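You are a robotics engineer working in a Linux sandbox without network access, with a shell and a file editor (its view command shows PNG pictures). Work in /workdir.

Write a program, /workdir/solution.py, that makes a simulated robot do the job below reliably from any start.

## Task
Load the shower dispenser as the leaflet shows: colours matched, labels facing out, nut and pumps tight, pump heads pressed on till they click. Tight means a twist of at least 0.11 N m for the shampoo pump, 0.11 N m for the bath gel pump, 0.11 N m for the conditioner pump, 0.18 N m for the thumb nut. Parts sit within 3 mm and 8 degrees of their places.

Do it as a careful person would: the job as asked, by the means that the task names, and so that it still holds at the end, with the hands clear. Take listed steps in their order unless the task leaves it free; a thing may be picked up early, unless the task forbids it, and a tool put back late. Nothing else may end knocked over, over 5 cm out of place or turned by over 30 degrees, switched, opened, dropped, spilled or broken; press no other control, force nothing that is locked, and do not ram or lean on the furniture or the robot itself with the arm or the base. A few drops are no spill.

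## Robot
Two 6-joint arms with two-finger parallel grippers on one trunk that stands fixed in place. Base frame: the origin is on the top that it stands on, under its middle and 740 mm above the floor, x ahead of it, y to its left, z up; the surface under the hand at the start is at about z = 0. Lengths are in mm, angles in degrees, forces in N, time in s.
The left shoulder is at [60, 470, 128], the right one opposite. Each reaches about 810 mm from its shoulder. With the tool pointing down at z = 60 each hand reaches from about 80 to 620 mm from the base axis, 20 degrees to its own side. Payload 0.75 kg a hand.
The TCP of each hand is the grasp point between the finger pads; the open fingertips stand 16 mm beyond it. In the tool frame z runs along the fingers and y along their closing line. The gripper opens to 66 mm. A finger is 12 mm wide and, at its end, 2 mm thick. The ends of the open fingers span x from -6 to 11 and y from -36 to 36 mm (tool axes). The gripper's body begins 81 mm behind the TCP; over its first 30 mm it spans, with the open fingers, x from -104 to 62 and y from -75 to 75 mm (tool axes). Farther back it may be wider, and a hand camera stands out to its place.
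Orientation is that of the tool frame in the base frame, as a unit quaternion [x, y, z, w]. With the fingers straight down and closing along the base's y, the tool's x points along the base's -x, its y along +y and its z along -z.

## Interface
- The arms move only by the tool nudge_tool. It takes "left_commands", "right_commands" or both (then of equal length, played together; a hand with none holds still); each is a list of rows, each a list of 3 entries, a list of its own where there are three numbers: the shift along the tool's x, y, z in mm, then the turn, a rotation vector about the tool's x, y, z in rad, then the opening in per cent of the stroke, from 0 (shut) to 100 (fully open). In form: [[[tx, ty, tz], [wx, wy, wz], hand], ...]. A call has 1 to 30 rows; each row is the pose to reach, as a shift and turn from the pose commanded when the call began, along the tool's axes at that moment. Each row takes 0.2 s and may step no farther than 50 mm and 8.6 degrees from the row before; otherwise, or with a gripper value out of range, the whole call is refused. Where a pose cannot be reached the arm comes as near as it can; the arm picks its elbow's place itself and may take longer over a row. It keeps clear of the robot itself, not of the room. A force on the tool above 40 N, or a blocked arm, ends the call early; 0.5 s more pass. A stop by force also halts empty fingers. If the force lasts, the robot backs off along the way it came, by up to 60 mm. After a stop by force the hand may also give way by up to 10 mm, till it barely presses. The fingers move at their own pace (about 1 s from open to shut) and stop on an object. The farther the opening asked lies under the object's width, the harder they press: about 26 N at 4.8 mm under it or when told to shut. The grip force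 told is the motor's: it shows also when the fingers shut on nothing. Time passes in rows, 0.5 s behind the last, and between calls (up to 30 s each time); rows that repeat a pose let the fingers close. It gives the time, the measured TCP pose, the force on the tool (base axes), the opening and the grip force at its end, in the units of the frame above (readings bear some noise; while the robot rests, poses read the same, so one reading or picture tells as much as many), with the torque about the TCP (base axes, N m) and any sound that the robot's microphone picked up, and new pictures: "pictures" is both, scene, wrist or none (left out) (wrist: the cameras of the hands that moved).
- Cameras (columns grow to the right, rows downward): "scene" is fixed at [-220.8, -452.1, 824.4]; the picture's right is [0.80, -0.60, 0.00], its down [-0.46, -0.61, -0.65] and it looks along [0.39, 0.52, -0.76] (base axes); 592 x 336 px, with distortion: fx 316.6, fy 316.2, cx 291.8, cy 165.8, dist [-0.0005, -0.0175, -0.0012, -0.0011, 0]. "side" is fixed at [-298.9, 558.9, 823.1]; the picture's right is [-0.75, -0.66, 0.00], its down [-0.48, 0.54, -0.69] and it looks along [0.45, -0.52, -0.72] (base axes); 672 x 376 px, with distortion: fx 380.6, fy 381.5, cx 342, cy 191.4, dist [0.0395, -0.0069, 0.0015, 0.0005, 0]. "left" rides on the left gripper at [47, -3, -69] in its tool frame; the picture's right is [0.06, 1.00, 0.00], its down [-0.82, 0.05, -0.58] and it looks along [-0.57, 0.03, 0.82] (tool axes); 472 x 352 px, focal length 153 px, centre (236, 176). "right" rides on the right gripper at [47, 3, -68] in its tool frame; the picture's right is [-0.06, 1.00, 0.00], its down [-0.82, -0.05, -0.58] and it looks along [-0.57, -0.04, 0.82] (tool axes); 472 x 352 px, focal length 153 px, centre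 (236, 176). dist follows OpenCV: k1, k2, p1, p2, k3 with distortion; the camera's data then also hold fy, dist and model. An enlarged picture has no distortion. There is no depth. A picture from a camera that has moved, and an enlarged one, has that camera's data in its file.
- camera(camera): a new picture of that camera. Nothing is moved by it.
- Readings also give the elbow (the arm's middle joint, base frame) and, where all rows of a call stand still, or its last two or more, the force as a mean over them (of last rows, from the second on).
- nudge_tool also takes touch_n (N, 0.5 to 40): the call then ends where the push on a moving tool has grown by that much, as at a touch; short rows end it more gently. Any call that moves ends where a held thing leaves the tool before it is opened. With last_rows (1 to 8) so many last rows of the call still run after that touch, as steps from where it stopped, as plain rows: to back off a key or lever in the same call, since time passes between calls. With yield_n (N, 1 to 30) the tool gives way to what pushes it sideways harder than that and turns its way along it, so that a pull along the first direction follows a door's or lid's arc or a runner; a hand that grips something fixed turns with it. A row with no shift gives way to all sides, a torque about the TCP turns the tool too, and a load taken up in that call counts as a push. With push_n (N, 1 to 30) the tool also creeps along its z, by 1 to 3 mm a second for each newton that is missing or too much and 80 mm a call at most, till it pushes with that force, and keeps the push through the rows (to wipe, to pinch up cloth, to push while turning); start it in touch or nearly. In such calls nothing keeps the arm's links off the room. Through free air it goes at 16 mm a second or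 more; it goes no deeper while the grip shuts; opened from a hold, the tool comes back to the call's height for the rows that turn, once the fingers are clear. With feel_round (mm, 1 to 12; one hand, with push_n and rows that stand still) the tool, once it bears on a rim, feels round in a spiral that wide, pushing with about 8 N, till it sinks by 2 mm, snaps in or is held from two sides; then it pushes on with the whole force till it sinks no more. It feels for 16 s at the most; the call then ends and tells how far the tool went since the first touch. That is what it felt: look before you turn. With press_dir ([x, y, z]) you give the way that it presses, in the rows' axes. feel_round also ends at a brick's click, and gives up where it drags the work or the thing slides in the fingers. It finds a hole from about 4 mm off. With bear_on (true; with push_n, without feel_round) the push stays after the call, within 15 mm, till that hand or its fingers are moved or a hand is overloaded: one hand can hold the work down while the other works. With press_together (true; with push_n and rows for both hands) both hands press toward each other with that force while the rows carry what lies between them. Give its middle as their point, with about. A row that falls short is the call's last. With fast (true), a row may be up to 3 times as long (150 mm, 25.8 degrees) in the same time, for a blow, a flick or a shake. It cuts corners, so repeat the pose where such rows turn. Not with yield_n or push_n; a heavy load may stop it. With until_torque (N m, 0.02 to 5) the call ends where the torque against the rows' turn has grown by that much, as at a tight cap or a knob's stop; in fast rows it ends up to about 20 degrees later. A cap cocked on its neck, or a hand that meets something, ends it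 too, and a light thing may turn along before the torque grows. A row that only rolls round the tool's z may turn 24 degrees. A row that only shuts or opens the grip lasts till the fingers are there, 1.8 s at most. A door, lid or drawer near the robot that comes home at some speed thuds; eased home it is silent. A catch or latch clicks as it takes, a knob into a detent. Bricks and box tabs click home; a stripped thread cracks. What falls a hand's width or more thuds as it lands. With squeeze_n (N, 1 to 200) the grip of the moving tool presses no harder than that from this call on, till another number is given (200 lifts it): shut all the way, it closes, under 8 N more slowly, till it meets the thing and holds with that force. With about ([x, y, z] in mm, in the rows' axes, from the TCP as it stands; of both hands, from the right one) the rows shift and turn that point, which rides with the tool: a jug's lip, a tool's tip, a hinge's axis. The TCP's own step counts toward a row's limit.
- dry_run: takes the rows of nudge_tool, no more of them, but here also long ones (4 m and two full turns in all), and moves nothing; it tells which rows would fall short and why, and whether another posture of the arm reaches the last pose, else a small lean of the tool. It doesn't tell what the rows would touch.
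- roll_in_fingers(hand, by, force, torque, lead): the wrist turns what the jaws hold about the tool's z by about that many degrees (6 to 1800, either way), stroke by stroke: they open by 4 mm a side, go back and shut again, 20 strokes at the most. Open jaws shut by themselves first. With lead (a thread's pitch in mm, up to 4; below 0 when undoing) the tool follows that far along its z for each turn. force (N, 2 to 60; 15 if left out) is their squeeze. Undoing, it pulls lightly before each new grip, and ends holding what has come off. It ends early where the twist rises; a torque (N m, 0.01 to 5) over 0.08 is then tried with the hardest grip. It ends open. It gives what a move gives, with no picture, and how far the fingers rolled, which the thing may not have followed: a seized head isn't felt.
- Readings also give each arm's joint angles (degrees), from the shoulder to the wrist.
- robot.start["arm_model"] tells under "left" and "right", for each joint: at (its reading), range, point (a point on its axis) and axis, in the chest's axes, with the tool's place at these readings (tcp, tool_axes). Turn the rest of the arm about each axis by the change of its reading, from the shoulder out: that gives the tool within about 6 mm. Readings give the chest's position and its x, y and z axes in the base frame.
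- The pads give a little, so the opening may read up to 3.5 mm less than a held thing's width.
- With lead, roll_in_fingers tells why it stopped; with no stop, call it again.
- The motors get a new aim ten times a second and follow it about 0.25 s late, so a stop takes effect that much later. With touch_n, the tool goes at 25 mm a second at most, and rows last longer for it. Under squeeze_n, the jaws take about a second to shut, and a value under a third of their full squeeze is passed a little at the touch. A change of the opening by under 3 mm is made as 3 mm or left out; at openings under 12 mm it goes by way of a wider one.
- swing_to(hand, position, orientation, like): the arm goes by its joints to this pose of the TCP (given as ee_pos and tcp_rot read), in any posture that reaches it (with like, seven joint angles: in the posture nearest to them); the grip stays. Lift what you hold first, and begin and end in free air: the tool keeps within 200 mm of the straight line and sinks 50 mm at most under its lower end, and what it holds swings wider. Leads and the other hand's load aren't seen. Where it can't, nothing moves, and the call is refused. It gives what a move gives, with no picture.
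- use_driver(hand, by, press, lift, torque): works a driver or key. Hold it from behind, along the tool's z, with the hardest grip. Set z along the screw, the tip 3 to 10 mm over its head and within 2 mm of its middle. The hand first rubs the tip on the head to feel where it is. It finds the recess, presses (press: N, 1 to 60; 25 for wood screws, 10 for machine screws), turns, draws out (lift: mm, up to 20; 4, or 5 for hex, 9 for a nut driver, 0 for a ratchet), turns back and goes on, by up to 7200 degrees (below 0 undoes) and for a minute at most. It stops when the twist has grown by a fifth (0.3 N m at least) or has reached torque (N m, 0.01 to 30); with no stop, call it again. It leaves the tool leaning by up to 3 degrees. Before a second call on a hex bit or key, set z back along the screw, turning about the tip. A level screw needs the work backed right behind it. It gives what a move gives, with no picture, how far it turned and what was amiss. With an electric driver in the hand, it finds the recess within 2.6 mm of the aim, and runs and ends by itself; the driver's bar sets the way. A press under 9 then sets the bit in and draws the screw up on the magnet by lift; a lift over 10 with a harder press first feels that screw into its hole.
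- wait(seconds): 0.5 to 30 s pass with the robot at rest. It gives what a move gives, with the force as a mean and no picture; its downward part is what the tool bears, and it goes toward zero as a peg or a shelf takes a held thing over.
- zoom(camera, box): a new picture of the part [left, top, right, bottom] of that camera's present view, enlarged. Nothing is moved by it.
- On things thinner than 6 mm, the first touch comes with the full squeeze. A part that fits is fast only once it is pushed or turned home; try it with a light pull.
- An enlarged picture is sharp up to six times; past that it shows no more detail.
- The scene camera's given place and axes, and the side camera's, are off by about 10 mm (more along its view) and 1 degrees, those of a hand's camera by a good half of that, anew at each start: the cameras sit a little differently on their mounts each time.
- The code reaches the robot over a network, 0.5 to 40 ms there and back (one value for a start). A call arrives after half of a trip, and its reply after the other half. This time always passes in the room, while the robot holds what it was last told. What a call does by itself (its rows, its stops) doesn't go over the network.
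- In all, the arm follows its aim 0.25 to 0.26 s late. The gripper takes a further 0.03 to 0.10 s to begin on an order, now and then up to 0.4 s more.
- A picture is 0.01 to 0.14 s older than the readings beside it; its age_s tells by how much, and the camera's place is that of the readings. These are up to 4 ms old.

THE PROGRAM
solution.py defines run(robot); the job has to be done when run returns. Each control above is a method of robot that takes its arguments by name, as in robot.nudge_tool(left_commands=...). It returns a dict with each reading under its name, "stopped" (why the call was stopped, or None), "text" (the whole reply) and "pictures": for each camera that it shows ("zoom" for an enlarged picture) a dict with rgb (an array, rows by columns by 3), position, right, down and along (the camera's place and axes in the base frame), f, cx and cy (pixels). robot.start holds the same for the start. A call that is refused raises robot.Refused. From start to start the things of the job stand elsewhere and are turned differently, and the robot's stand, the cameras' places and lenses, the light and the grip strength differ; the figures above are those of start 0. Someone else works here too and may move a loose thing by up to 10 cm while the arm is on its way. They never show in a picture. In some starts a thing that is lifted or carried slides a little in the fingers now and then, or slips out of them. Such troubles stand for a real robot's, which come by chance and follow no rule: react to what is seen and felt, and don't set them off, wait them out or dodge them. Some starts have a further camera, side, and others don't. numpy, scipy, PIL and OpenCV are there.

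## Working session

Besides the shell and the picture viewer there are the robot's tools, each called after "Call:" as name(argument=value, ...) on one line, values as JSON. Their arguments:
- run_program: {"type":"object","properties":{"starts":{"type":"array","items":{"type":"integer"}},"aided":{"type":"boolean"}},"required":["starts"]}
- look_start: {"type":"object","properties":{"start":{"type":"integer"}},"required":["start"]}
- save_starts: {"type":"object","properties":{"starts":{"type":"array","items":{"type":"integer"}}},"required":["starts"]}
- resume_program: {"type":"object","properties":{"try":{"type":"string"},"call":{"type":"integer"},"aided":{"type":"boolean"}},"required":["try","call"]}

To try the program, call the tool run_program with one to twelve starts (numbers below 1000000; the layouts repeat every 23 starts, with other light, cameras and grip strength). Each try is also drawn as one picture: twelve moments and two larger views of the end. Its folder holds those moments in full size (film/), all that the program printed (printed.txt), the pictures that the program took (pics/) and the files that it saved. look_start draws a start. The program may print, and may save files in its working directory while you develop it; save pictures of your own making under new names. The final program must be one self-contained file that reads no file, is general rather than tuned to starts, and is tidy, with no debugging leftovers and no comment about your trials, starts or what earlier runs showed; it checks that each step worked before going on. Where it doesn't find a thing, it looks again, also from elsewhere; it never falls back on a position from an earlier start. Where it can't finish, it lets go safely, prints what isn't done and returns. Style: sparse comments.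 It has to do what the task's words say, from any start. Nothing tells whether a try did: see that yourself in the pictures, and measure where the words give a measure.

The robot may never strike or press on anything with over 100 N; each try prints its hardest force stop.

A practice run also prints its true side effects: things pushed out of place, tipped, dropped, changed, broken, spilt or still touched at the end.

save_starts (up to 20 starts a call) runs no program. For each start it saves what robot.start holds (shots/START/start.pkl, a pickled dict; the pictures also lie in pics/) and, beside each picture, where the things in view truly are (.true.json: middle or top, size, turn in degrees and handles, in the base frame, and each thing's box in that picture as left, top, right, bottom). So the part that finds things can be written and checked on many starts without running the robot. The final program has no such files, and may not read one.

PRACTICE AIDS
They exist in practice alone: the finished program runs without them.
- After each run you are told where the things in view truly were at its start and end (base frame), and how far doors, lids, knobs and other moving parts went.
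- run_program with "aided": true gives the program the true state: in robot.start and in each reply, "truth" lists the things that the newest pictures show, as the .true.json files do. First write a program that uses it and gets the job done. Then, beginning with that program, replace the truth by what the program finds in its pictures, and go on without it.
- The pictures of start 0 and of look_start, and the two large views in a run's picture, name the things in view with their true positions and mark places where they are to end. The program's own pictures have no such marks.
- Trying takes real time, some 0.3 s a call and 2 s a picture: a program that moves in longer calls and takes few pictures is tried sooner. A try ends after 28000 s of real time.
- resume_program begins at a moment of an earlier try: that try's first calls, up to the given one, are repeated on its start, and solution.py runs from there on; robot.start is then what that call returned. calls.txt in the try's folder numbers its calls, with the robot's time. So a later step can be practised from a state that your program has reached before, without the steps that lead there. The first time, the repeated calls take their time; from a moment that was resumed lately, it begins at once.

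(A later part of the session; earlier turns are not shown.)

```bash
cd /workdir && cat src/geo.py src/shapes.py src/arm.py
```

```text
import functools
import itertools
from types import SimpleNamespace

import cv2
import numpy as np
from scipy.spatial import ConvexHull, cKDTree
from scipy.spatial.transform import Rotation

rad, deg, norm = np.radians, np.degrees, np.linalg.norm


# ---------------------------------------------------------------- geometry

def rot(v):
    return cv2.Rodrigues(np.asarray(v, float))[0]


def rotvec(R):
    return Rotation.from_matrix(R).as_rotvec()


def rx(a):
    return rot([a, 0, 0])


def ry(a):
    return rot([0, a, 0])


def rz(a):
    return rot([0, 0, a])


def pose(p=(0, 0, 0), R=None):
    T = np.eye(4)
    T[:3, 3] = p
    if R is not None:
        T[:3, :3] = R
    return T


def inv(T):
    return pose(-T[:3, :3].T @ T[:3, 3], T[:3, :3].T)


def apply(T, P):
    return np.asarray(P, float) @ T[:3, :3].T + T[:3, 3]


def shifted(T, d):
    return pose(T[:3, 3] + d, T[:3, :3])


def motion(x, pivot):
    """Shift x[:3] and turn x[3:] about the pivot, as a transform."""
    R = rot(x[3:])
    return pose(pivot + x[:3] - R @ pivot, R)


def gap(A, B):
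    """Shift and turn that take pose B to pose A."""
    return np.r_[A[:3, 3] - B[:3, 3], rotvec(A[:3, :3] @ B[:3, :3].T)]


def skew(v):
    return np.array([[0, -v[2], v[1]], [v[2], 0, -v[0]], [-v[1], v[0], 0]])


def lever(d):
    """Refers a small shift and turn to a point that lies d farther on."""
    A = np.eye(6)
    A[:3, 3:] = -skew(d)
    return A


def spread(xy, z, tilt, turn):
    return np.diag(np.square([xy, xy, z, rad(tilt), rad(tilt), rad(turn)]))


def heading(T):
    return np.arctan2(T[1, 0], T[0, 0])


def lean(T):
    return deg(np.arccos(np.clip(T[2, 2], -1, 1)))


def wrap(a):
    return (a + np.pi) % (2 * np.pi) - np.pi


def ramp(x, lo, hi):
    return np.clip((x - lo) / (hi - lo), 0, 1)
from vis import *


# ---------------------------------------------------------------- the parts

PITCH, FLOOR, RIM, SHOULDER, NECK, STUD_X, STUD_TOP, RACK_TOP = 60.0, 8.0, 34.8, 105.5, 126.0, 52.0, 129.0, 114.0


def hole(r, z, at=(0, 0), outline=False):
    return border(ring(r, z, at, 24), (0, 1), (-1, 0), outline)


def base_shape():
    """Origin under the middle pocket; the post stands at +x."""
    wide, long, top, rim, bore, low = 28.0, 88.1, RIM, 23.7, 22.0, RIM - 2.5
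    solids = [block(-33, 69.1, -109.7, 109.7, 2, 9, 1), turned([(8.9, 9), (8.9, 113.5)], (STUD_X, 0)),
              turned([(2.8, 113.5), (2.8, STUD_TOP - 0.6), (2.2, STUD_TOP)], (STUD_X, 0))]
    solids += [turned([(4, 9), (4, 10.3)], (x, y)) for x in (-24.8, 60) for y in (-100.3, 100.3)]
    walls = [(bore, wide, 3 - long, long - 3), (3 - wide, wide - 3, PITCH + bore, long), (-wide, wide, bore, PITCH - bore)]
    for s in 1, -1:
        for box, bevel in zip(walls, (rim - bore) * np.array([[1, 0, 0, 0], [0, 0, 1, 0], [0, 0, 1, -1]])):
            solids.append(Solid(np.vstack([oblong(*box, FLOOR), oblong(*box, low), oblong(*(box + bevel), top)]) * [s, s, 1], False))
    edges = border(ring(8.9, 113.5, (STUD_X, 0))) + border(ring(2.5, STUD_TOP, (STUD_X, 0), 12)) + border(oblong(-wide, wide, -long, long, top, 5))
    for y in -PITCH, 0, PITCH:
        edges += border(oblong(-rim, rim, y - rim, y + rim, top, 2), (0, 1), (-0.8, 0.6))
        edges += border(oblong(-bore, bore, y - bore, y + bore, low, 1.5), (-0.8, 0.6), (-1, 0))
    return Shape(solids, edges)


def bottle_shape():
    """The label is on the -x face."""
    levels = [(0, 1), (1, 0), (101, 0), (103.7, 0.75), (105.7, 2.8), (106.5, 5.6)]
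    body = Solid(np.vstack([oblong(i - 21, 21 - i, i - 21, 21 - i, z, max(4.2 - i, 0.5)) for z, i in levels]))
    label = [np.array([-21.05, y, z]) for y, z in ((-16.3, 38.7), (16.3, 38.7), (16.3, 92.3), (-16.3, 92.3))]
    return Shape([body, turned([(11.7, 106.5), (11.7, NECK - 0.7), (11.2, NECK)])],
                 hole(8.9, NECK) + [(a, b, [-1, 0, 0], [-1, 0, 0], False) for a, b in zip(label, label[1:] + label[:1])])


def yoke_shape():
    """Origin under the middle hole; the tab points to +x."""
    tab = np.array([[20, -20, 5], [64, -11.9, 5], [64, 11.9, 5], [20, 20, 5]])
    loop = np.vstack([oblong(-20, 20, -88, 88, 5, 7.8), tab])
    edges = border(loop, outline=True) + border(loop - [0, 0, 5], (0, -1), (1, 0), True)
    holes = [((0, y), 12.85) for y in (-PITCH, 0, PITCH)] + [((STUD_X, 0), 3.8)]
    for at, r in holes:
        edges += hole(r, 5, at, True) + border(ring(r, 0, at, 24), (0, -1), (-1, 0), True)
    return Shape([block(-20, 20, -88, 88, 0, 5, 7.8, False), Solid(np.vstack([tab, tab - [0, 0, 5]]), False)], edges, holes)


def head_shape():
    """The spout points to -x."""
    section = [(-3.7, 14.2), (-2.7, 13.2), (2.7, 13.2), (3.7, 14.2), (3.7, 19), (2.7, 20), (-2.7, 20), (-3.7, 19)]
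    return Shape([turned([(12.6, 13.9), (12.6, 19.1), (10.7, 21)]), turned([(9.4, 0), (9.4, 13.9)]),
                  Solid([(x, y, z) for x in (-10, -34) for y, z in section])])


def finger_shape(opening):
    """Both fingers, in the tool frame."""
    solids, edges = [], []
    for s in 1, -1:
        tip, knuckle, root = ([np.array([2.4 + x, s * (opening / 2 + y), z]) for x, y in ((a, near), (b, far), (-b, far), (-a, near))]
                              for a, b, near, far, z in ((5.06, 5.06, 0, 1.5, 16), (16, 11.2, 3.07, 14.6, -14), (27, 20, 3.07, 22, -42)))
        solids += [Solid(tip + knuckle, False), Solid(knuckle + root + [p - [0, 0, 28] for p in root], False)]
        inner, outer, front = [0, -s, 0], [0, s, 0.3], [1, 0, 0.3]
        edges += [(tip[1], knuckle[1], front, outer, True), (tip[0], tip[1], front, [0, 0, 1], True),
                  (tip[0], tip[3], inner, [0, 0, 1], True), (tip[3], knuckle[3], inner, [-1, 0, 0.3], True),
                  (tip[0], knuckle[0], inner, front, True)]
    return Shape(solids, edges)


BASE, BOTTLE, YOKE, HEAD = base_shape(), bottle_shape(), yoke_shape(), head_shape()
NUT = Shape([turned([(12.7, 5.2), (13.1, 5.7), (13.1, 14.7), (12.9, 15)]), turned([(7, 0), (7, 5.2)])], hole(3.3, 15) + border(ring(12.9, 15)))
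COLLAR = Shape([turned([(15.1, 0), (15.1, 15.6), (14.1, 17)])], border(ring(14.1, 17), (0, 1), (0.7, 0.7)))
STEM = Shape([turned([(3.95, 17), (3.95, 33.2), (3.15, 34)]), turned([(2.45, -103), (2.45, 0)])])
RACK = Shape([block(-21.4, 21.4, -89, 89, 96, RACK_TOP, 1), block(-26, 26, -104, 104, 0, 3, 1)]
             + [block(-19.6, 19.6, y - 3.6, y + 3.6, 3, 96) for y in (-85.5, 85.5)],
             border(oblong(-21.4, 21.4, -89, 89, RACK_TOP)) + border(oblong(-26, 26, -104, 104, 3)))
HAND_BODY = [block(-20, 20, -72, 72, -92, -70), block(-32, 22, -30, 30, -200, -92),
             block(-110, -30, -22, 22, -145, -95), block(40, 62, -8, 8, -86, -63)]
STAND = Shape([turned([(48, 0), (48, 25), (25, 60), (25, 110)]), Solid(np.vstack([ring(26, 90), ring(30, 600, (-177, 0))]))]
              + [turned(p, (60, y)) for y in (-470, 470) for p in ([(100, 0), (100, 8)], [(62, 0), (62, 165)])])
BEHIND = Shape([Solid([(x, y, z) for x, z in ((150, 0), (285, 270), (500, 270), (500, 0)) for y in (-450, 450)])])


def skin(solids, step):
    """Points along the edges of convex pieces."""
    P = []
    for s in solids:
        for a, b in {tuple(sorted(e)) for f in ConvexHull(s.points).simplices for e in zip(f, np.roll(f, 1))}:
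            P.append(np.linspace(s.points[a], s.points[b], 2 + int(norm(s.points[a] - s.points[b]) / step)))
    P = np.vstack(P)
    return P[np.unique((P / step * 2).round(), axis=0, return_index=True)[1]]


@functools.lru_cache
def hand_points(opening):
    fingers = finger_shape(opening).solids
    return np.vstack([skin(fingers[::2], 6), skin(fingers[1::2], 14), skin(HAND_BODY, 20)])
from shapes import *


# ---------------------------------------------------------------- arms

UPPER, FORE, HAND, STROKE = np.array([59.55, 0, 300]), 300.0, 199.8, 66.0
LOWEST, HIGHEST = rad([-171, -100, 28, -100, 12, -171]), rad([171, 66, 172, 100, 122, 171])
FRICTION = rad([0.11, 0.7, 0.48, 0.12, 0.14, 0.17])
GIVE = rad([0.5, 0.25, 0.27, 0.5, 0.47, 0.5]) / 1000


class Trouble(Exception):
    pass


def down(yaw, tilt=(0, 0)):
    """Fingers down; tilt is a turn about the tool's x and y."""
    return rz(yaw) @ ry(np.pi) @ rot([tilt[0], tilt[1], 0])


class Arm:
    """Joint readings plus their offsets are q; aim is what the motors were last told."""

    def __init__(self, robot, name):
        self.robot, self.name = robot, name
        self.side = 1 if name == 'left' else -1
        self.shoulder = np.array([60.0, 470.0 * self.side, 128.0])
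        s = self.side
        self.mount = self.given_mount = pose([46.6, -3.0 * s, -68.6], Rotation.from_matrix(
            [[0.0597 * s, -0.8165, -0.5743], [0.9982, 0.0488 * s, 0.0345 * s], [0, -0.5752, 0.818]]).as_matrix())
        self.offset, self.grip, self.lost = np.zeros(6), 100.0, True
        self.held = self.hold = None
        self.table, self.lens = (0.07, 0.19, 4.9), Picture(robot.start['pictures'][name])
        self.read(robot.start)
        self.aim = self.motors.copy()

    def chain(self, q):
        s = -self.side
        R1 = rz(s * q[0])
        R2, R3 = R1 @ ry(q[1]), R1 @ ry(q[1] + q[2])
        R4 = R3 @ rz(s * q[3])
        R6 = R4 @ ry(q[4]) @ rz(s * q[5])
        elbow = self.shoulder + R2 @ UPPER
        wrist = elbow + R3[:, 2] * FORE
        axes = np.array([[0, 0, s], R1[:, 1], R1[:, 1], s * R3[:, 2], R4[:, 1], s * R6[:, 2]])
        return pose(wrist + R6[:, 2] * HAND, R6), axes, np.array([self.shoulder] * 2 + [elbow] + [wrist] * 3)

    def fk(self, q):
        return self.chain(q)[0]

    def jacobian(self, q, point=(0, 0, 0)):
        T, axes, pivots = self.chain(q)
        return np.vstack([np.cross(axes, apply(T, point) - pivots).T, axes.T])

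    def ik(self, T):
        s, w = -self.side, T[:3, 3] - T[:3, 2] * HAND - self.shoulder
        a, r, upper, kink = np.arctan2(w[1], w[0]), norm(w[:2]), norm(UPPER), np.arctan2(UPPER[0], UPPER[2])
        bend = np.arccos(np.clip((w @ w - upper ** 2 - FORE ** 2) / (2 * upper * FORE), -1, 1))
        q2 = np.arctan2(r, w[2]) - np.arctan2(FORE * np.sin(bend), upper + FORE * np.cos(bend)) - kink
        M = (rz(a) @ ry(q2 + bend + kink)).T @ T[:3, :3]
        return np.array([s * a, q2, bend + kink, s * np.arctan2(M[1, 2], M[0, 2]),
                         np.arccos(np.clip(M[2, 2], -1, 1)), s * np.arctan2(M[2, 1], -M[2, 0])])

    def slack(self, T):
        """Degrees by which the joints stay within their working range at this pose."""
        q = self.ik(T)
        return deg(min((q - LOWEST).min(), (HIGHEST - q).min()))

    def sag(self, q):
        T, axes, pivots = self.chain(q)
        levers = np.cross(pivots[3] + 110 * T[:3, 2] - pivots, [0, 0, -1.0])
        return (levers * axes).sum(1) * rad([0, 1.95, 1.55, 3.0, 2.0, 0]) / 1000

    def read(self, reply):
        n = self.name
        q = rad(np.delete(reply[n + '_joint angles'], 2))
        miss = gap(pose(reply[n + '_ee_pos'], Rotation.from_quat(reply[n + '_tcp_rot']).as_matrix()), self.fk(q))
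        J, w = self.jacobian(q), 1 / np.square([0.06] * 3 + [rad(0.05)] * 3)
        self.motors = q + np.linalg.solve((J.T * w) @ J + np.eye(6) / rad(0.04) ** 2, (J.T * w) @ miss)
        self.opening, self.squeeze, self.reply = reply[n + '_opening'], reply[n + '_gripper_force'], reply

    @property
    def q(self):
        return self.motors + self.offset

    @property
    def T(self):
        return self.fk(self.q)

    def strain(self):
        """How far each joint is held off its rest."""
        return self.motors - self.sag(self.motors) - self.aim

    def send(self, aims, grip=None, **options):
        """Play motor aims, one a row. A stop leaves the true aim unknown."""
        self.grip = self.grip if grip is None else float(np.clip(grip, 0, 100))
        for k in range(0, len(aims), 30):
            start, rows = inv(self.fk(self.aim)), []
            for q in aims[k:k + 30]:
                D = start @ self.fk(q)
                rows.append([D[:3, 3].round(3).tolist(), rotvec(D[:3, :3]).round(6).tolist(), self.grip])
            self.read(self.robot.nudge_tool(**{self.name + '_commands': rows}, **options))
            self.aim = np.array(q)
            if self.reply['stopped'] or 'out of reach' in self.reply['text']:
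                self.lose_aim()
                return False
        return True

    def must(self, went):
        if not went:
            raise Trouble(f"the {self.name} arm was stopped: {self.reply['stopped'] or 'out of reach'}")

    def set_opening(self, opening):
        return self.send([self.aim], 100 * opening / STROKE)

    def lose_aim(self):
        self.aim, self.lost = self.motors - self.sag(self.motors), True

    def reset_aim(self):
        """In free air: give the motors an absolute aim where the arm stands."""
        if self.lost:
            self.aim = self.motors - self.sag(self.motors)
            T = self.fk(self.aim)
            self.read(self.robot.swing_to(hand=self.name, position=T[:3, 3].round(2).tolist(), like=np.insert(deg(self.aim), 2, 0).tolist(),
                                          orientation=Rotation.from_matrix(T[:3, :3]).as_quat().round(6).tolist()))
            self.lost = False

    def rows_to(self, start, aim, step):
        A, B = self.fk(start), self.fk(aim)
        n = max(1, int(np.ceil(norm(B[:3, 3] - A[:3, 3]) / step)), int(np.ceil(deg(norm(rotvec(A[:3, :3].T @ B[:3, :3]))) / 8.2)))
        return [start + (aim - start) * (k + 1) / n for k in range(n)]

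    def follow(self, path, step=40.0, grip=None, **options):
        """Go through joint postures that lie close together, leading each joint by its friction."""
        aims, last, lead = [self.aim], self.q, -self.strain()
        for q in path:
            lead = np.clip(lead + 2 * (q - last), -FRICTION, FRICTION)
            aims += self.rows_to(aims[-1], q - self.offset - self.sag(q) + lead, step + 8)
            last = q
        return self.send(aims[1:], grip, **options)

    def line(self, goal, step=40.0, start=None):
        """Postures along the straight way to a pose."""
        A = self.T if start is None else start
        d = gap(goal, A)
        n = max(1, int(np.ceil(norm(d[:3]) / step)), int(np.ceil(deg(norm(d[3:])) / 7)))
        return [self.ik(pose(A[:3, 3] + d[:3] * k / n, rot(d[3:] * k / n) @ A[:3, :3])) for k in range(1, n + 1)]

    def move(self, goal, step=40.0, grip=None, **options):
        return self.follow(self.line(goal, step), step, grip, **options)

    def polar(self, T):
        """Bearing, radius and height of the wrist, then the tool's yaw against that bearing and its tilt."""
        w = T[:3, 3] - T[:3, 2] * HAND - self.shoulder
        bearing = np.arctan2(w[1], w[0])
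        x, y, z, s = Rotation.from_matrix(down(bearing).T @ T[:3, :3]).as_quat(canonical=True)
        yaw = -2 * np.arctan2(z, s)
        return np.array([bearing, norm(w[:2]), w[2], yaw, *rotvec(down(bearing + yaw).T @ T[:3, :3])[:2]])

    def unpolar(self, v):
        R = down(v[0] + v[3], v[4:])
        return pose(self.shoulder + rz(v[0]) @ [v[1], 0, v[2]] + R[:, 2] * HAND, R)

    def arc(self, goal, start=None, step=42.0):
        """Postures along a sweep round the shoulder."""
        a, b = self.polar(self.T if start is None else start), self.polar(goal)
        T = [self.unpolar(v) for v in np.linspace(a, b, 7)]
        d = np.array([gap(A, B) for A, B in zip(T, T[1:])])
        n = max(1, int(np.ceil(6 * max(norm(d[:, :3], axis=1).max() / step, deg(norm(d[:, 3:], axis=1).max()) / 7.5))))
        return [self.ik(self.unpolar(v)) for v in np.linspace(a, b, n + 1)[1:]]

    def bearing(self, p):
        return np.arctan2(p[1] - self.shoulder[1], p[0] - self.shoulder[0])

    def raised(self, T, z):
        """The pose lifted to at least that height, and drawn in as far as it must be to reach it."""
        T = shifted(T, [0, 0, max(0, z - T[2, 3])])
        for _ in range(30):
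            if self.ik(T)[2] > LOWEST[2]:
                break
            T = shifted(T, rz(self.bearing(T[:3, 3])) @ [-8, 0, 0])
        return T

    def lean_on(self, q, force, point=(0, 0, 0)):
        """The motors' aim that pushes with this force (base axes) at posture q."""
        torque = self.jacobian(q, point)[:3].T @ force
        return q - self.offset - self.sag(q) + GIVE * torque + FRICTION * np.tanh(torque / 300)

    def rest_at(self, T):
        """Aim the motors, without any lead, at the place and axis of this pose; the last joint stays."""
        q = self.ik(T)
        return self.send(self.rows_to(self.aim, np.r_[(q - self.offset - self.sag(q))[:5], self.aim[5]], 10))

    def roll(self, angle, step=22.0, **options):
        """Turn the last joint alone to this angle; clockwise from above counts up."""
        aim = np.r_[self.aim[:5], -self.side * rad(angle)]
        return self.send(np.linspace(self.aim, aim, 2 + int(deg(abs(aim - self.aim)[5]) / step))[1:], **options)

    @property
    def rolled(self):
        return -self.side * deg(self.motors[5])

    @property
    def twist(self):
        return self.reply[self.name + '_torque'][2]

    def miss(self, goal, point=(0, 0, 0)):
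        return gap(goal @ pose(point), self.T @ pose(point))

    def correct(self, goal, point=(0, 0, 0), scale=(0.3, 0.8, 0.7), rows=1):
        """One fine step; scale is the error that counts sideways, in height and in angle."""
        J, e = self.jacobian(self.q, point), self.miss(goal, point)
        w = 1 / np.square([scale[0], scale[0], scale[1]] + [rad(scale[2])] * 3)
        strain, best = self.strain(), None
        for use in np.ndindex(2, 2, 2, 2, 2, 2):
            k = np.flatnonzero(use)
            dq = np.zeros(6)
            dq[k] = np.linalg.solve((J[:, k].T * w) @ J[:, k] + 1e-6 * np.eye(len(k)), (J[:, k].T * w) @ e)
            scatter = rad(0.07) + 0.12 * np.maximum(FRICTION + np.sign(dq) * strain, 0)
            cost = w @ (e - J @ dq) ** 2 + w @ (J[:, k] ** 2 @ scatter[k] ** 2)
            if best is None or cost < best[0]:
                best = cost, dq
        dq = self.want = best[1]
        lead = np.where(dq == 0, np.clip(-strain, -0.6 * FRICTION, 0.6 * FRICTION),
                        np.sign(dq) * np.clip(-strain * np.sign(dq), 0.9 * FRICTION, 2.2 * FRICTION))
        aim = self.motors + dq - self.sag(self.motors + dq) + lead
        return self.send([self.aim + (aim - self.aim) * (k + 1) / rows for k in range(rows)])

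    def settle(self, goal, point=(0, 0, 0), side=0.6, height=1.0, angle=1.2, tries=8):
        for _ in range(tries):
            e = self.miss(goal, point)
            if norm(e[:2]) < side and abs(e[2]) < height and deg(norm(e[3:])) < angle:
                return True
            if not self.correct(goal, point, (side, height, angle), 1 + int(norm(e[:3]) / 15 + deg(norm(e[3:])) / 5)):
                break
        return False

    def snap(self, P=None, pad=6):
        """A picture of this hand's camera, enlarged round the points if there are any."""
        if P is None:
            return self.picture(self.robot.camera(camera=self.name)['pictures'][self.name])
        self.lens.T, size = self.T @ self.mount, np.array([self.lens.w, self.lens.h])
        uv = np.clip(self.lens.project(P), 0, size)
        half = np.clip((np.ptp(uv, axis=0) / 2 + pad) / size, 1 / 12, 0.5).max() * size
        middle = np.clip((uv.min(0) + uv.max(0)) / 2, half, size - half)
        box = np.clip([middle - half, middle + half], 0, size).ravel().round(2).tolist()
        return self.picture(self.robot.zoom(camera=self.name, box=box)['pictures']['zoom'])

    def picture(self, data):
        pic = Picture(data, self.table)
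        pic.arm, pic.motors, pic.opening = self, self.ik(pic.T @ inv(self.given_mount)), self.opening
        return self.place_picture(pic)

    def place_picture(self, pic):
        """Set the camera's place by the corrected joints and mount."""
        pic.tool = self.fk(pic.motors + self.offset)
        pic.T, pic.fingers = pic.tool @ self.mount, Thing(finger_shape(pic.opening), pic.tool, 'black')
        return pic
```

```bash
cd /workdir && cat src/vis.py
```

```text
from geo import *


# ---------------------------------------------------------------- shapes

class Solid:
    """Convex piece. It hides what is behind it; with rim, its outline is an edge."""

    def __init__(self, points, rim=True):
        self.points, self.rim = np.asarray(points, float), rim
        self.planes = np.unique(ConvexHull(self.points).equations.round(4), axis=0)
        self.mid = (self.points.min(0) + self.points.max(0)) / 2
        self.radius = norm(self.points - self.mid, axis=1).max()

    def crossed(self, eye, P, grow):
        """Where the rays from the eye (0) to the points (1) enter it; inf if they miss."""
        out = np.full(len(P), np.inf)
        d = P - eye
        near = norm(np.cross(d, self.mid - eye), axis=1) < (self.radius + grow + 1) * norm(d, axis=1)
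        if near.any():
            rate = d[near] @ self.planes[:, :3].T
            t = (grow - self.planes[:, :3] @ eye - self.planes[:, 3]) / np.where(abs(rate) < 1e-9, 1e-9, rate)
            enter, leave = np.where(rate < -1e-9, t, 0).max(1), np.where(rate >= -1e-9, t, np.inf).min(1)
            out[near] = np.where(enter < leave, enter, np.inf)
        return out


class Shape:
    """Convex pieces and sharp edges; an edge is (from, to, normal of each face, outline only). A plate may have holes."""

    def __init__(self, solids, edges=(), holes=()):
        self.solids, self.holes = solids, holes
        self.edges = np.array([np.hstack(e) for e in edges]).reshape(-1, 13)
        self.points = np.vstack([s.points for s in solids])

    def distance(self, P):
        """At most the distance of each point from the shape; below zero inside it."""
        out = np.full(len(P), np.inf)
        for s in self.solids:
            d = norm(P - s.mid, axis=1) - s.radius
            near = d < 30
            d[near] = np.maximum(d[near], (P[near] @ s.planes[:, :3].T + s.planes[:, 3]).max(1))
            out = np.minimum(out, d)
        return out

    def cloud(self, count, near=-np.inf, far=0.0):
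        """Scattered points at a distance between near and far."""
        pad = np.array([far, far, 0])
        P = np.random.default_rng(0).uniform(self.points.min(0) - pad, self.points.max(0) + pad, (20 * count, 3))
        d = self.distance(P)
        return P[(d > near) & (d < far)][:count]


def ring(r, z, at=(0, 0), n=32):
    a = np.arange(n) * 2 * np.pi / n
    r = r * (1 + np.pi ** 2 / 3 / n ** 2)
    return np.c_[at[0] + r * np.cos(a), at[1] + r * np.sin(a), np.full(n, z)]


def oblong(x0, x1, y0, y1, z, r=0.0):
    a = np.linspace(0, np.pi / 2, 4 if r else 1)
    corners = [(x1 - r, y1 - r), (x0 + r, y1 - r), (x0 + r, y0 + r), (x1 - r, y0 + r)]
    return np.array([(x + r * np.cos(b), y + r * np.sin(b), z)
                     for k, (x, y) in enumerate(corners) for b in a + k * np.pi / 2])


def turned(profile, at=(0, 0), rim=True):
    return Solid(np.vstack([ring(r, z, at) for r, z in profile]), rim)


def block(x0, x1, y0, y1, z0, z1, r=0.0, rim=True):
    return Solid(np.vstack([oblong(x0, x1, y0, y1, z, r) for z in (z0, z1)]), rim)


def border(loop, first=(0, 1), second=(1, 0), outline=False):
    """Edges of a level loop (anticlockwise); each face's normal is given as (outward, up)."""
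    edges = []
    for a, b in zip(loop, np.roll(loop, -1, 0)):
        out = np.cross(b - a, [0, 0, 1]) / norm(b - a)
        edges.append((a, b, *(n[0] * out + [0, 0, n[1]] for n in (first, second)), outline))
    return edges


class Thing:
    def __init__(self, shape, T, tint=None):
        self.shape, self.T, self.tint = shape, T, tint

    def at(self, T):
        return Thing(self.shape, T, self.tint)

    def corners(self):
        return apply(self.T, self.shape.points)

    def hides(self, eye, P, grow):
        Ti = inv(self.T)
        eye, P = apply(Ti, eye), apply(Ti, P)
        hidden = np.min([s.crossed(eye, P, grow) for s in self.shape.solids], 0) < 1
        for at, r in self.shape.holes:
            t = np.minimum((np.unique(self.shape.points[:, 2])[:, None] - eye[2]) / np.minimum(P[:, 2] - eye[2], -1e-3), 1)
            hidden &= (norm(eye[:2] + t[..., None] * (P - eye)[:, :2] - at, axis=2) > r - grow).any(0)
        return hidden

    def distance(self, P):
        return self.shape.distance(apply(inv(self.T), P)).min()


# ---------------------------------------------------------------- pictures

def table_colour(images):
    """Log red/green, green/blue and brightness of the commonest light colour."""
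    c = np.log(np.concatenate([cv2.blur(np.float32(im), (3, 3))[:150:2, ::2].reshape(-1, 3) for im in images]) + 4)
    c = np.c_[c[:, 0] - c[:, 1], c[:, 1] - c[:, 2], c.max(1)]
    c = c[c[:, 2] > np.percentile(c[:, 2], 45)]
    usual = np.median(c, 0)
    return np.median(c[norm(c[:, :2] - usual[:2], axis=1) < 0.08], 0)


def edge_field(rgb, blur):
    """Edge directions as doubled angles, so that dark-to-light and light-to-dark add up."""
    grey = np.log(cv2.GaussianBlur(rgb.mean(2), (0, 0), 0.7) + 25)
    g = cv2.Sobel(grey, cv2.CV_32F, 1, 0) + 1j * cv2.Sobel(grey, cv2.CV_32F, 0, 1)
    g = g * g / (abs(g) ** 2 + 0.1)
    return cv2.GaussianBlur(np.float32(np.dstack([g.real, g.imag])), (0, 0), blur)


class Picture:
    def __init__(self, data, table=(0.07, 0.19, 4.9)):
        self.rgb = np.asarray(data['rgb'], np.float32)
        self.h, self.w = self.rgb.shape[:2]
        self.f, self.centre = data['f'], np.array([data['cx'], data['cy']]) - 0.5
        self.T = pose(data['position'], Rotation.from_matrix(np.c_[data['right'], data['down'], data['along']]).as_matrix())
        self.table, self.masks = table, {}

    @property
    def eye(self):
        return self.T[:3, 3]

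    def project(self, P):
        c = apply(inv(self.T), P)
        return self.centre + self.f * c[..., :2] / np.maximum(c[..., 2:], 1)

    def ray(self, uv):
        uv = (np.asarray(uv, float) - self.centre) / self.f
        return np.concatenate([uv, np.ones_like(uv[..., :1])], -1) @ self.T[:3, :3].T

    def on_level(self, uv, z):
        d = self.ray(uv)
        return self.eye + d * (z - self.eye[2]) / np.minimum(d[..., 2:], -1e-3)

    def inside(self, uv, margin=2):
        return (uv >= margin).all(-1) & (uv[..., 0] < self.w - 1 - margin) & (uv[..., 1] < self.h - 1 - margin)

    def sample(self, image, uv):
        uv = np.asarray(uv, np.float32)
        return cv2.remap(image, uv[..., 0], uv[..., 1], cv2.INTER_LINEAR, borderMode=cv2.BORDER_REPLICATE)

    def chroma(self):
        """Log red/green, green/blue and brightness, each against the table's."""
        if 'chroma' not in self.masks:
            c = np.log(cv2.GaussianBlur(self.rgb, (0, 0), 0.8) + 4)
            self.masks['chroma'] = (c[..., 0] - c[..., 1] - float(self.table[0]), c[..., 1] - c[..., 2] - float(self.table[1]),
                                    c.max(2) - float(self.table[2]))
        return self.masks['chroma']

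    def mask(self, tint):
        if tint not in self.masks:
            a, b, light = self.chroma()
            redder = a - 0.28 * np.minimum(b, 1)
            self.masks[tint] = np.float32({
                'green': lambda: ramp(0.35 * b - a, 0.06, 0.3) * ramp(-a, 0, 0.06) * ramp(b, -0.05, 0.1),
                'orange': lambda: ramp(a + 0.35 * b, 0.1, 0.6) * ramp(b, 0, 0.12) * ramp(redder, 0, 0.08),
                'pink': lambda: ramp(a, 0.08, 0.3) * ramp(0.3 * a - b, 0, 0.1),
                'brass': lambda: ramp(b, 0.15, 0.55) * ramp(a, -0.05, 0) * ramp(-redder, -0.09, -0.02),
                'wood': lambda: ramp(a, 0.06, 0.15) * ramp(b, 0.05, 0.15) * ramp(-b, -0.6, -0.4),
                'black': lambda: 0.45 * ramp(-light, 0.3, 1.6) * ramp(-b, -0.6, -0.4) + 0.55 * ramp(-np.hypot(a, b + 0.15), -0.5, -0.3)
                * np.maximum(ramp(-b, 0.04, 0.13) * ramp(-a, -0.12, -0.05) * ramp(-light, 0, 0.4), ramp(-light, 1, 1.4)),
            }[tint]())
        return self.masks[tint]


# ---------------------------------------------------------------- fitting shapes to pictures

def outline(thing, pic, others=(), step=4.0):
    """Visible edge points of a thing, their normals in the picture, and which border on the background."""
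    shape, eye = thing.shape, apply(inv(thing.T), pic.eye)
    e = shape.edges
    first, second = (((eye - e[:, :3]) * e[:, k:k + 3]).sum(1) > 0 for k in (6, 9))
    keep = np.where(e[:, 12] > 0, first != second, first | second)
    A, B, outer = [e[keep, :3]], [e[keep, 3:6]], [e[keep, 12] > 0]
    away = [e[keep, 6:9] + e[keep, 9:12]]
    for s in shape.solids:
        P = apply(thing.T, s.points)
        if s.rim and ((P - pic.eye) @ pic.T[:3, 2]).min() > 5:
            loop = s.points[cv2.convexHull(np.float32(pic.project(P)), returnPoints=False)[:, 0]]
            A, B = A + [loop], B + [np.roll(loop, -1, 0)]
            outer, away = outer + [np.ones(len(loop), bool)], away + [(loop + B[-1]) / 2 - s.mid]
    A, B, outer, away = (np.concatenate(x) for x in (A, B, outer, away))
    a, b = pic.project(apply(thing.T, A)), pic.project(apply(thing.T, B))
    length = np.minimum(norm(b - a, axis=1), 900)
    ends = np.cumsum(length)
    if not len(ends) or ends[-1] < 2 * step:
        return np.zeros((0, 3)), np.zeros((0, 2)), np.zeros(0, bool)
    along = np.arange(step / 2, ends[-1], step)
    i = np.searchsorted(ends, along)
    Q = B[i] + (A[i] - B[i]) * ((ends[i] - along) / length[i])[:, None]
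    P = apply(thing.T, Q)
    uv = pic.project(P)
    normal = (b - a)[i][:, ::-1] * [1, -1] / norm((b - a)[i], axis=1)[:, None]
    side = (pic.project(apply(thing.T, Q + 0.01 * away[i])) - uv) * normal
    normal *= np.where(side.sum(1) < 0, -1, 1)[:, None]
    ok = pic.inside(uv, 4) & ((P - pic.eye) @ pic.T[:3, 2] > 10)
    P, Q, normal, outer = P[ok], Q[ok], normal[ok], outer[i][ok]
    ok = np.ones(len(P), bool)
    if len(P) and not shape.holes:
        enter = np.min([s.crossed(eye, Q, -0.3) for s in shape.solids], 0)
        ok, outer = enter > 1, outer & np.isinf(enter)
    for other in others:
        if ok.any():
            ok[ok] = ~other.hides(pic.eye, P[ok], 0.7)
    return P[ok], normal[ok], outer[ok]


def pixel_rates(pic, P, pivot):
    """Change of each point's pixel with a shift and turn about the pivot: n x 2 x 6."""
    c = apply(inv(pic.T), P)
    R = pic.T[:3, :3].T
    G = pic.f / c[:, 2, None, None] * (R[None, :2] - (c[:, :2] / c[:, 2:])[:, :, None] * R[None, 2:])
    return np.concatenate([G, np.cross((P - pivot)[:, None], G)], 2)


def edge_peaks(pic, uv, normal, outer, tint, reach):
    """The likeliest edges across each point: their offsets and weights, n x 4."""
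    s = np.arange(-reach - 1, reach + 1.01, 0.5)
    line = uv[:, None] + s[None, :, None] * normal[:, None]
    along = normal[:, None, ::-1] * [1, -1]
    c = sum(pic.sample(pic.rgb, line + k * along) for k in (-1.3, 0, 1.3)) / 3
    c = cv2.GaussianBlur(c, (7, 1), 1.0)
    g = norm(c[:, 2:] - c[:, :-2], axis=2)
    lo, mid, hi = g[:, :-2], g[:, 1:-1], g[:, 2:]
    s = s[2:-2]
    contrast = mid / (30 + c[:, 2:-2].mean(2))
    weight = ramp(contrast, 0.025, 0.16) * (mid > lo) * (mid >= hi)
    if tint:
        within, beyond = (pic.sample(pic.mask(tint), line[:, 2:-2] + k * normal[:, None]) for k in (-2.5, 2.5))
        ends = 2 * ramp(within - beyond, 0.05, 0.45) * (1 - 0.7 * ramp(beyond, 0.45, 0.85))
        weight = weight * (0.03 + np.where(outer[:, None], ends, 0.6 * np.maximum(within, beyond)))
    offset = s + 0.25 * (hi - lo) / np.maximum(2 * mid - lo - hi, 1e-3)
    best = np.argsort(-weight * np.exp(-0.5 * (s / reach) ** 2), 1)[:, :4]
    return np.take_along_axis(offset, best, 1), np.take_along_axis(weight, best, 1)


class Fit:
    """move: correction of the things; cov: its covariance at the pivot; share: part of the edges found."""

    def __init__(self, x, pivot, cov, info, share, count):
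        self.x, self.pivot, self.cov, self.info, self.share, self.count = x, pivot, cov, info, share, count
        self.move = motion(x, pivot)


def rough_fit(things, pics, cov, pivot, others=(), tries=300):
    """Search the whole spread for the move that best lays the outlines round their colour."""
    rng = np.random.default_rng(0)
    x, scatter = np.zeros(6), np.linalg.cholesky(cov)
    prior, best = np.linalg.inv(cov), 0.0
    for stage in range(4):
        trials = x + np.vstack([np.zeros(6), rng.normal(size=(tries, 6)) @ scatter.T])
        R = Rotation.from_rotvec(trials[:, 3:]).as_matrix()
        score, count = np.zeros(len(trials)), 0
        D = motion(x, pivot)
        for pic in pics:
            for thing in things:
                P, normal, outer = outline(thing.at(D @ thing.T), pic, others, 5.0)
                keep = np.flatnonzero(outer | (thing.tint is None))
                keep = keep[::1 + len(keep) // 160]
                if len(keep) < 5:
                    continue
                P, normal = apply(inv(D), P[keep]), normal[keep]
                uv = pic.project((P - pivot) @ R.transpose(0, 2, 1) + pivot + trials[:, None, :3])
                blur = float(np.clip(0.3 * norm(uv.std(0), axis=1).mean(), 1.2, 0.25 * norm(uv[0].std(0)) + 1.2))
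                if thing.tint:
                    m = cv2.GaussianBlur(pic.mask(thing.tint), (0, 0), blur)
                    score += (pic.sample(m, uv - 1.5 * blur * normal) - pic.sample(m, uv + 1.5 * blur * normal)).sum(1)
                else:
                    doubled = np.c_[normal[:, 0] ** 2 - normal[:, 1] ** 2, 2 * normal.prod(1)]
                    score += 2 * (pic.sample(edge_field(pic.rgb, 0.5 * blur), uv) * doubled).sum((1, 2))
                count += len(keep)
        if not count:
            return np.zeros(6), 0.0
        score = score / count - 0.004 * ((trials @ prior) * trials).sum(1)
        elite = trials[np.argsort(-score)[:12]]
        x, best = elite[:3].mean(0) if stage else elite[0], score.max()
        scatter = np.linalg.cholesky(0.8 * np.cov(elite.T) + 0.12 * scatter @ scatter.T)
    return x, best


def fit(things, pics, cov, pivot=None, others=(), rough=False, width=None):
    """Move a rigid group of things so that its edges lie on those in the pictures."""
    pivot = things[0].T[:3, 3].copy() if pivot is None else np.asarray(pivot, float)
    x = rough_fit(things, pics, cov, pivot, others)[0] if rough else np.zeros(6)
    prior = np.linalg.inv(cov)
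    info, share, count = np.zeros((6, 6)), 0.0, 0
    for stage in range(3):
        D = motion(x, pivot)
        group = [t.at(D @ t.T) for t in things]
        rows = []
        for pic in pics:
            for t in group:
                P, normal, outer = outline(t, pic, [o for o in group if o is not t] + list(others))
                if len(P):
                    J = np.einsum('nk,nkj->nj', normal, pixel_rates(pic, P, pivot + x[:3]))
                    if width is None:
                        width = 3.0 if rough else float(np.clip(np.sqrt(((J @ cov) * J).sum(1)).mean(), 1.5, 12))
                    rows.append((J, *edge_peaks(pic, pic.project(P), normal, outer, t.tint, int(2.5 * width) + 2)))
        if not rows:
            return Fit(np.zeros(6), pivot, cov, np.zeros((6, 6)), 0.0, 0)
        J, offset, weight = (np.concatenate(v) for v in zip(*rows))
        count, dx = len(J), np.zeros(6)
        last = max(1.0, 0.45 * width) if stage < 2 else 0.8
        for sigma in np.geomspace(width, last, 8):
            miss = offset - (J @ dx)[:, None]
            w = weight * np.exp(-0.5 * (miss / sigma) ** 2)
            w = w / (w.sum(1, keepdims=True) + 0.08) / (1 + count / 150)
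            info = (J.T * w.sum(1)) @ J
            dx += np.linalg.solve(info + prior, J.T @ (w * miss).sum(1) - prior @ (x + dx))
        share = float((((abs(offset - (J @ dx)[:, None]) < 1.5) * weight).max(1) > 0.1).mean())
        x = np.r_[x[:3] + dx[:3], rotvec(rot(dx[3:]) @ rot(x[3:]))]
        width = max(1.3, last)
    return Fit(x, pivot, np.linalg.inv(info + prior), info, share, count)
```

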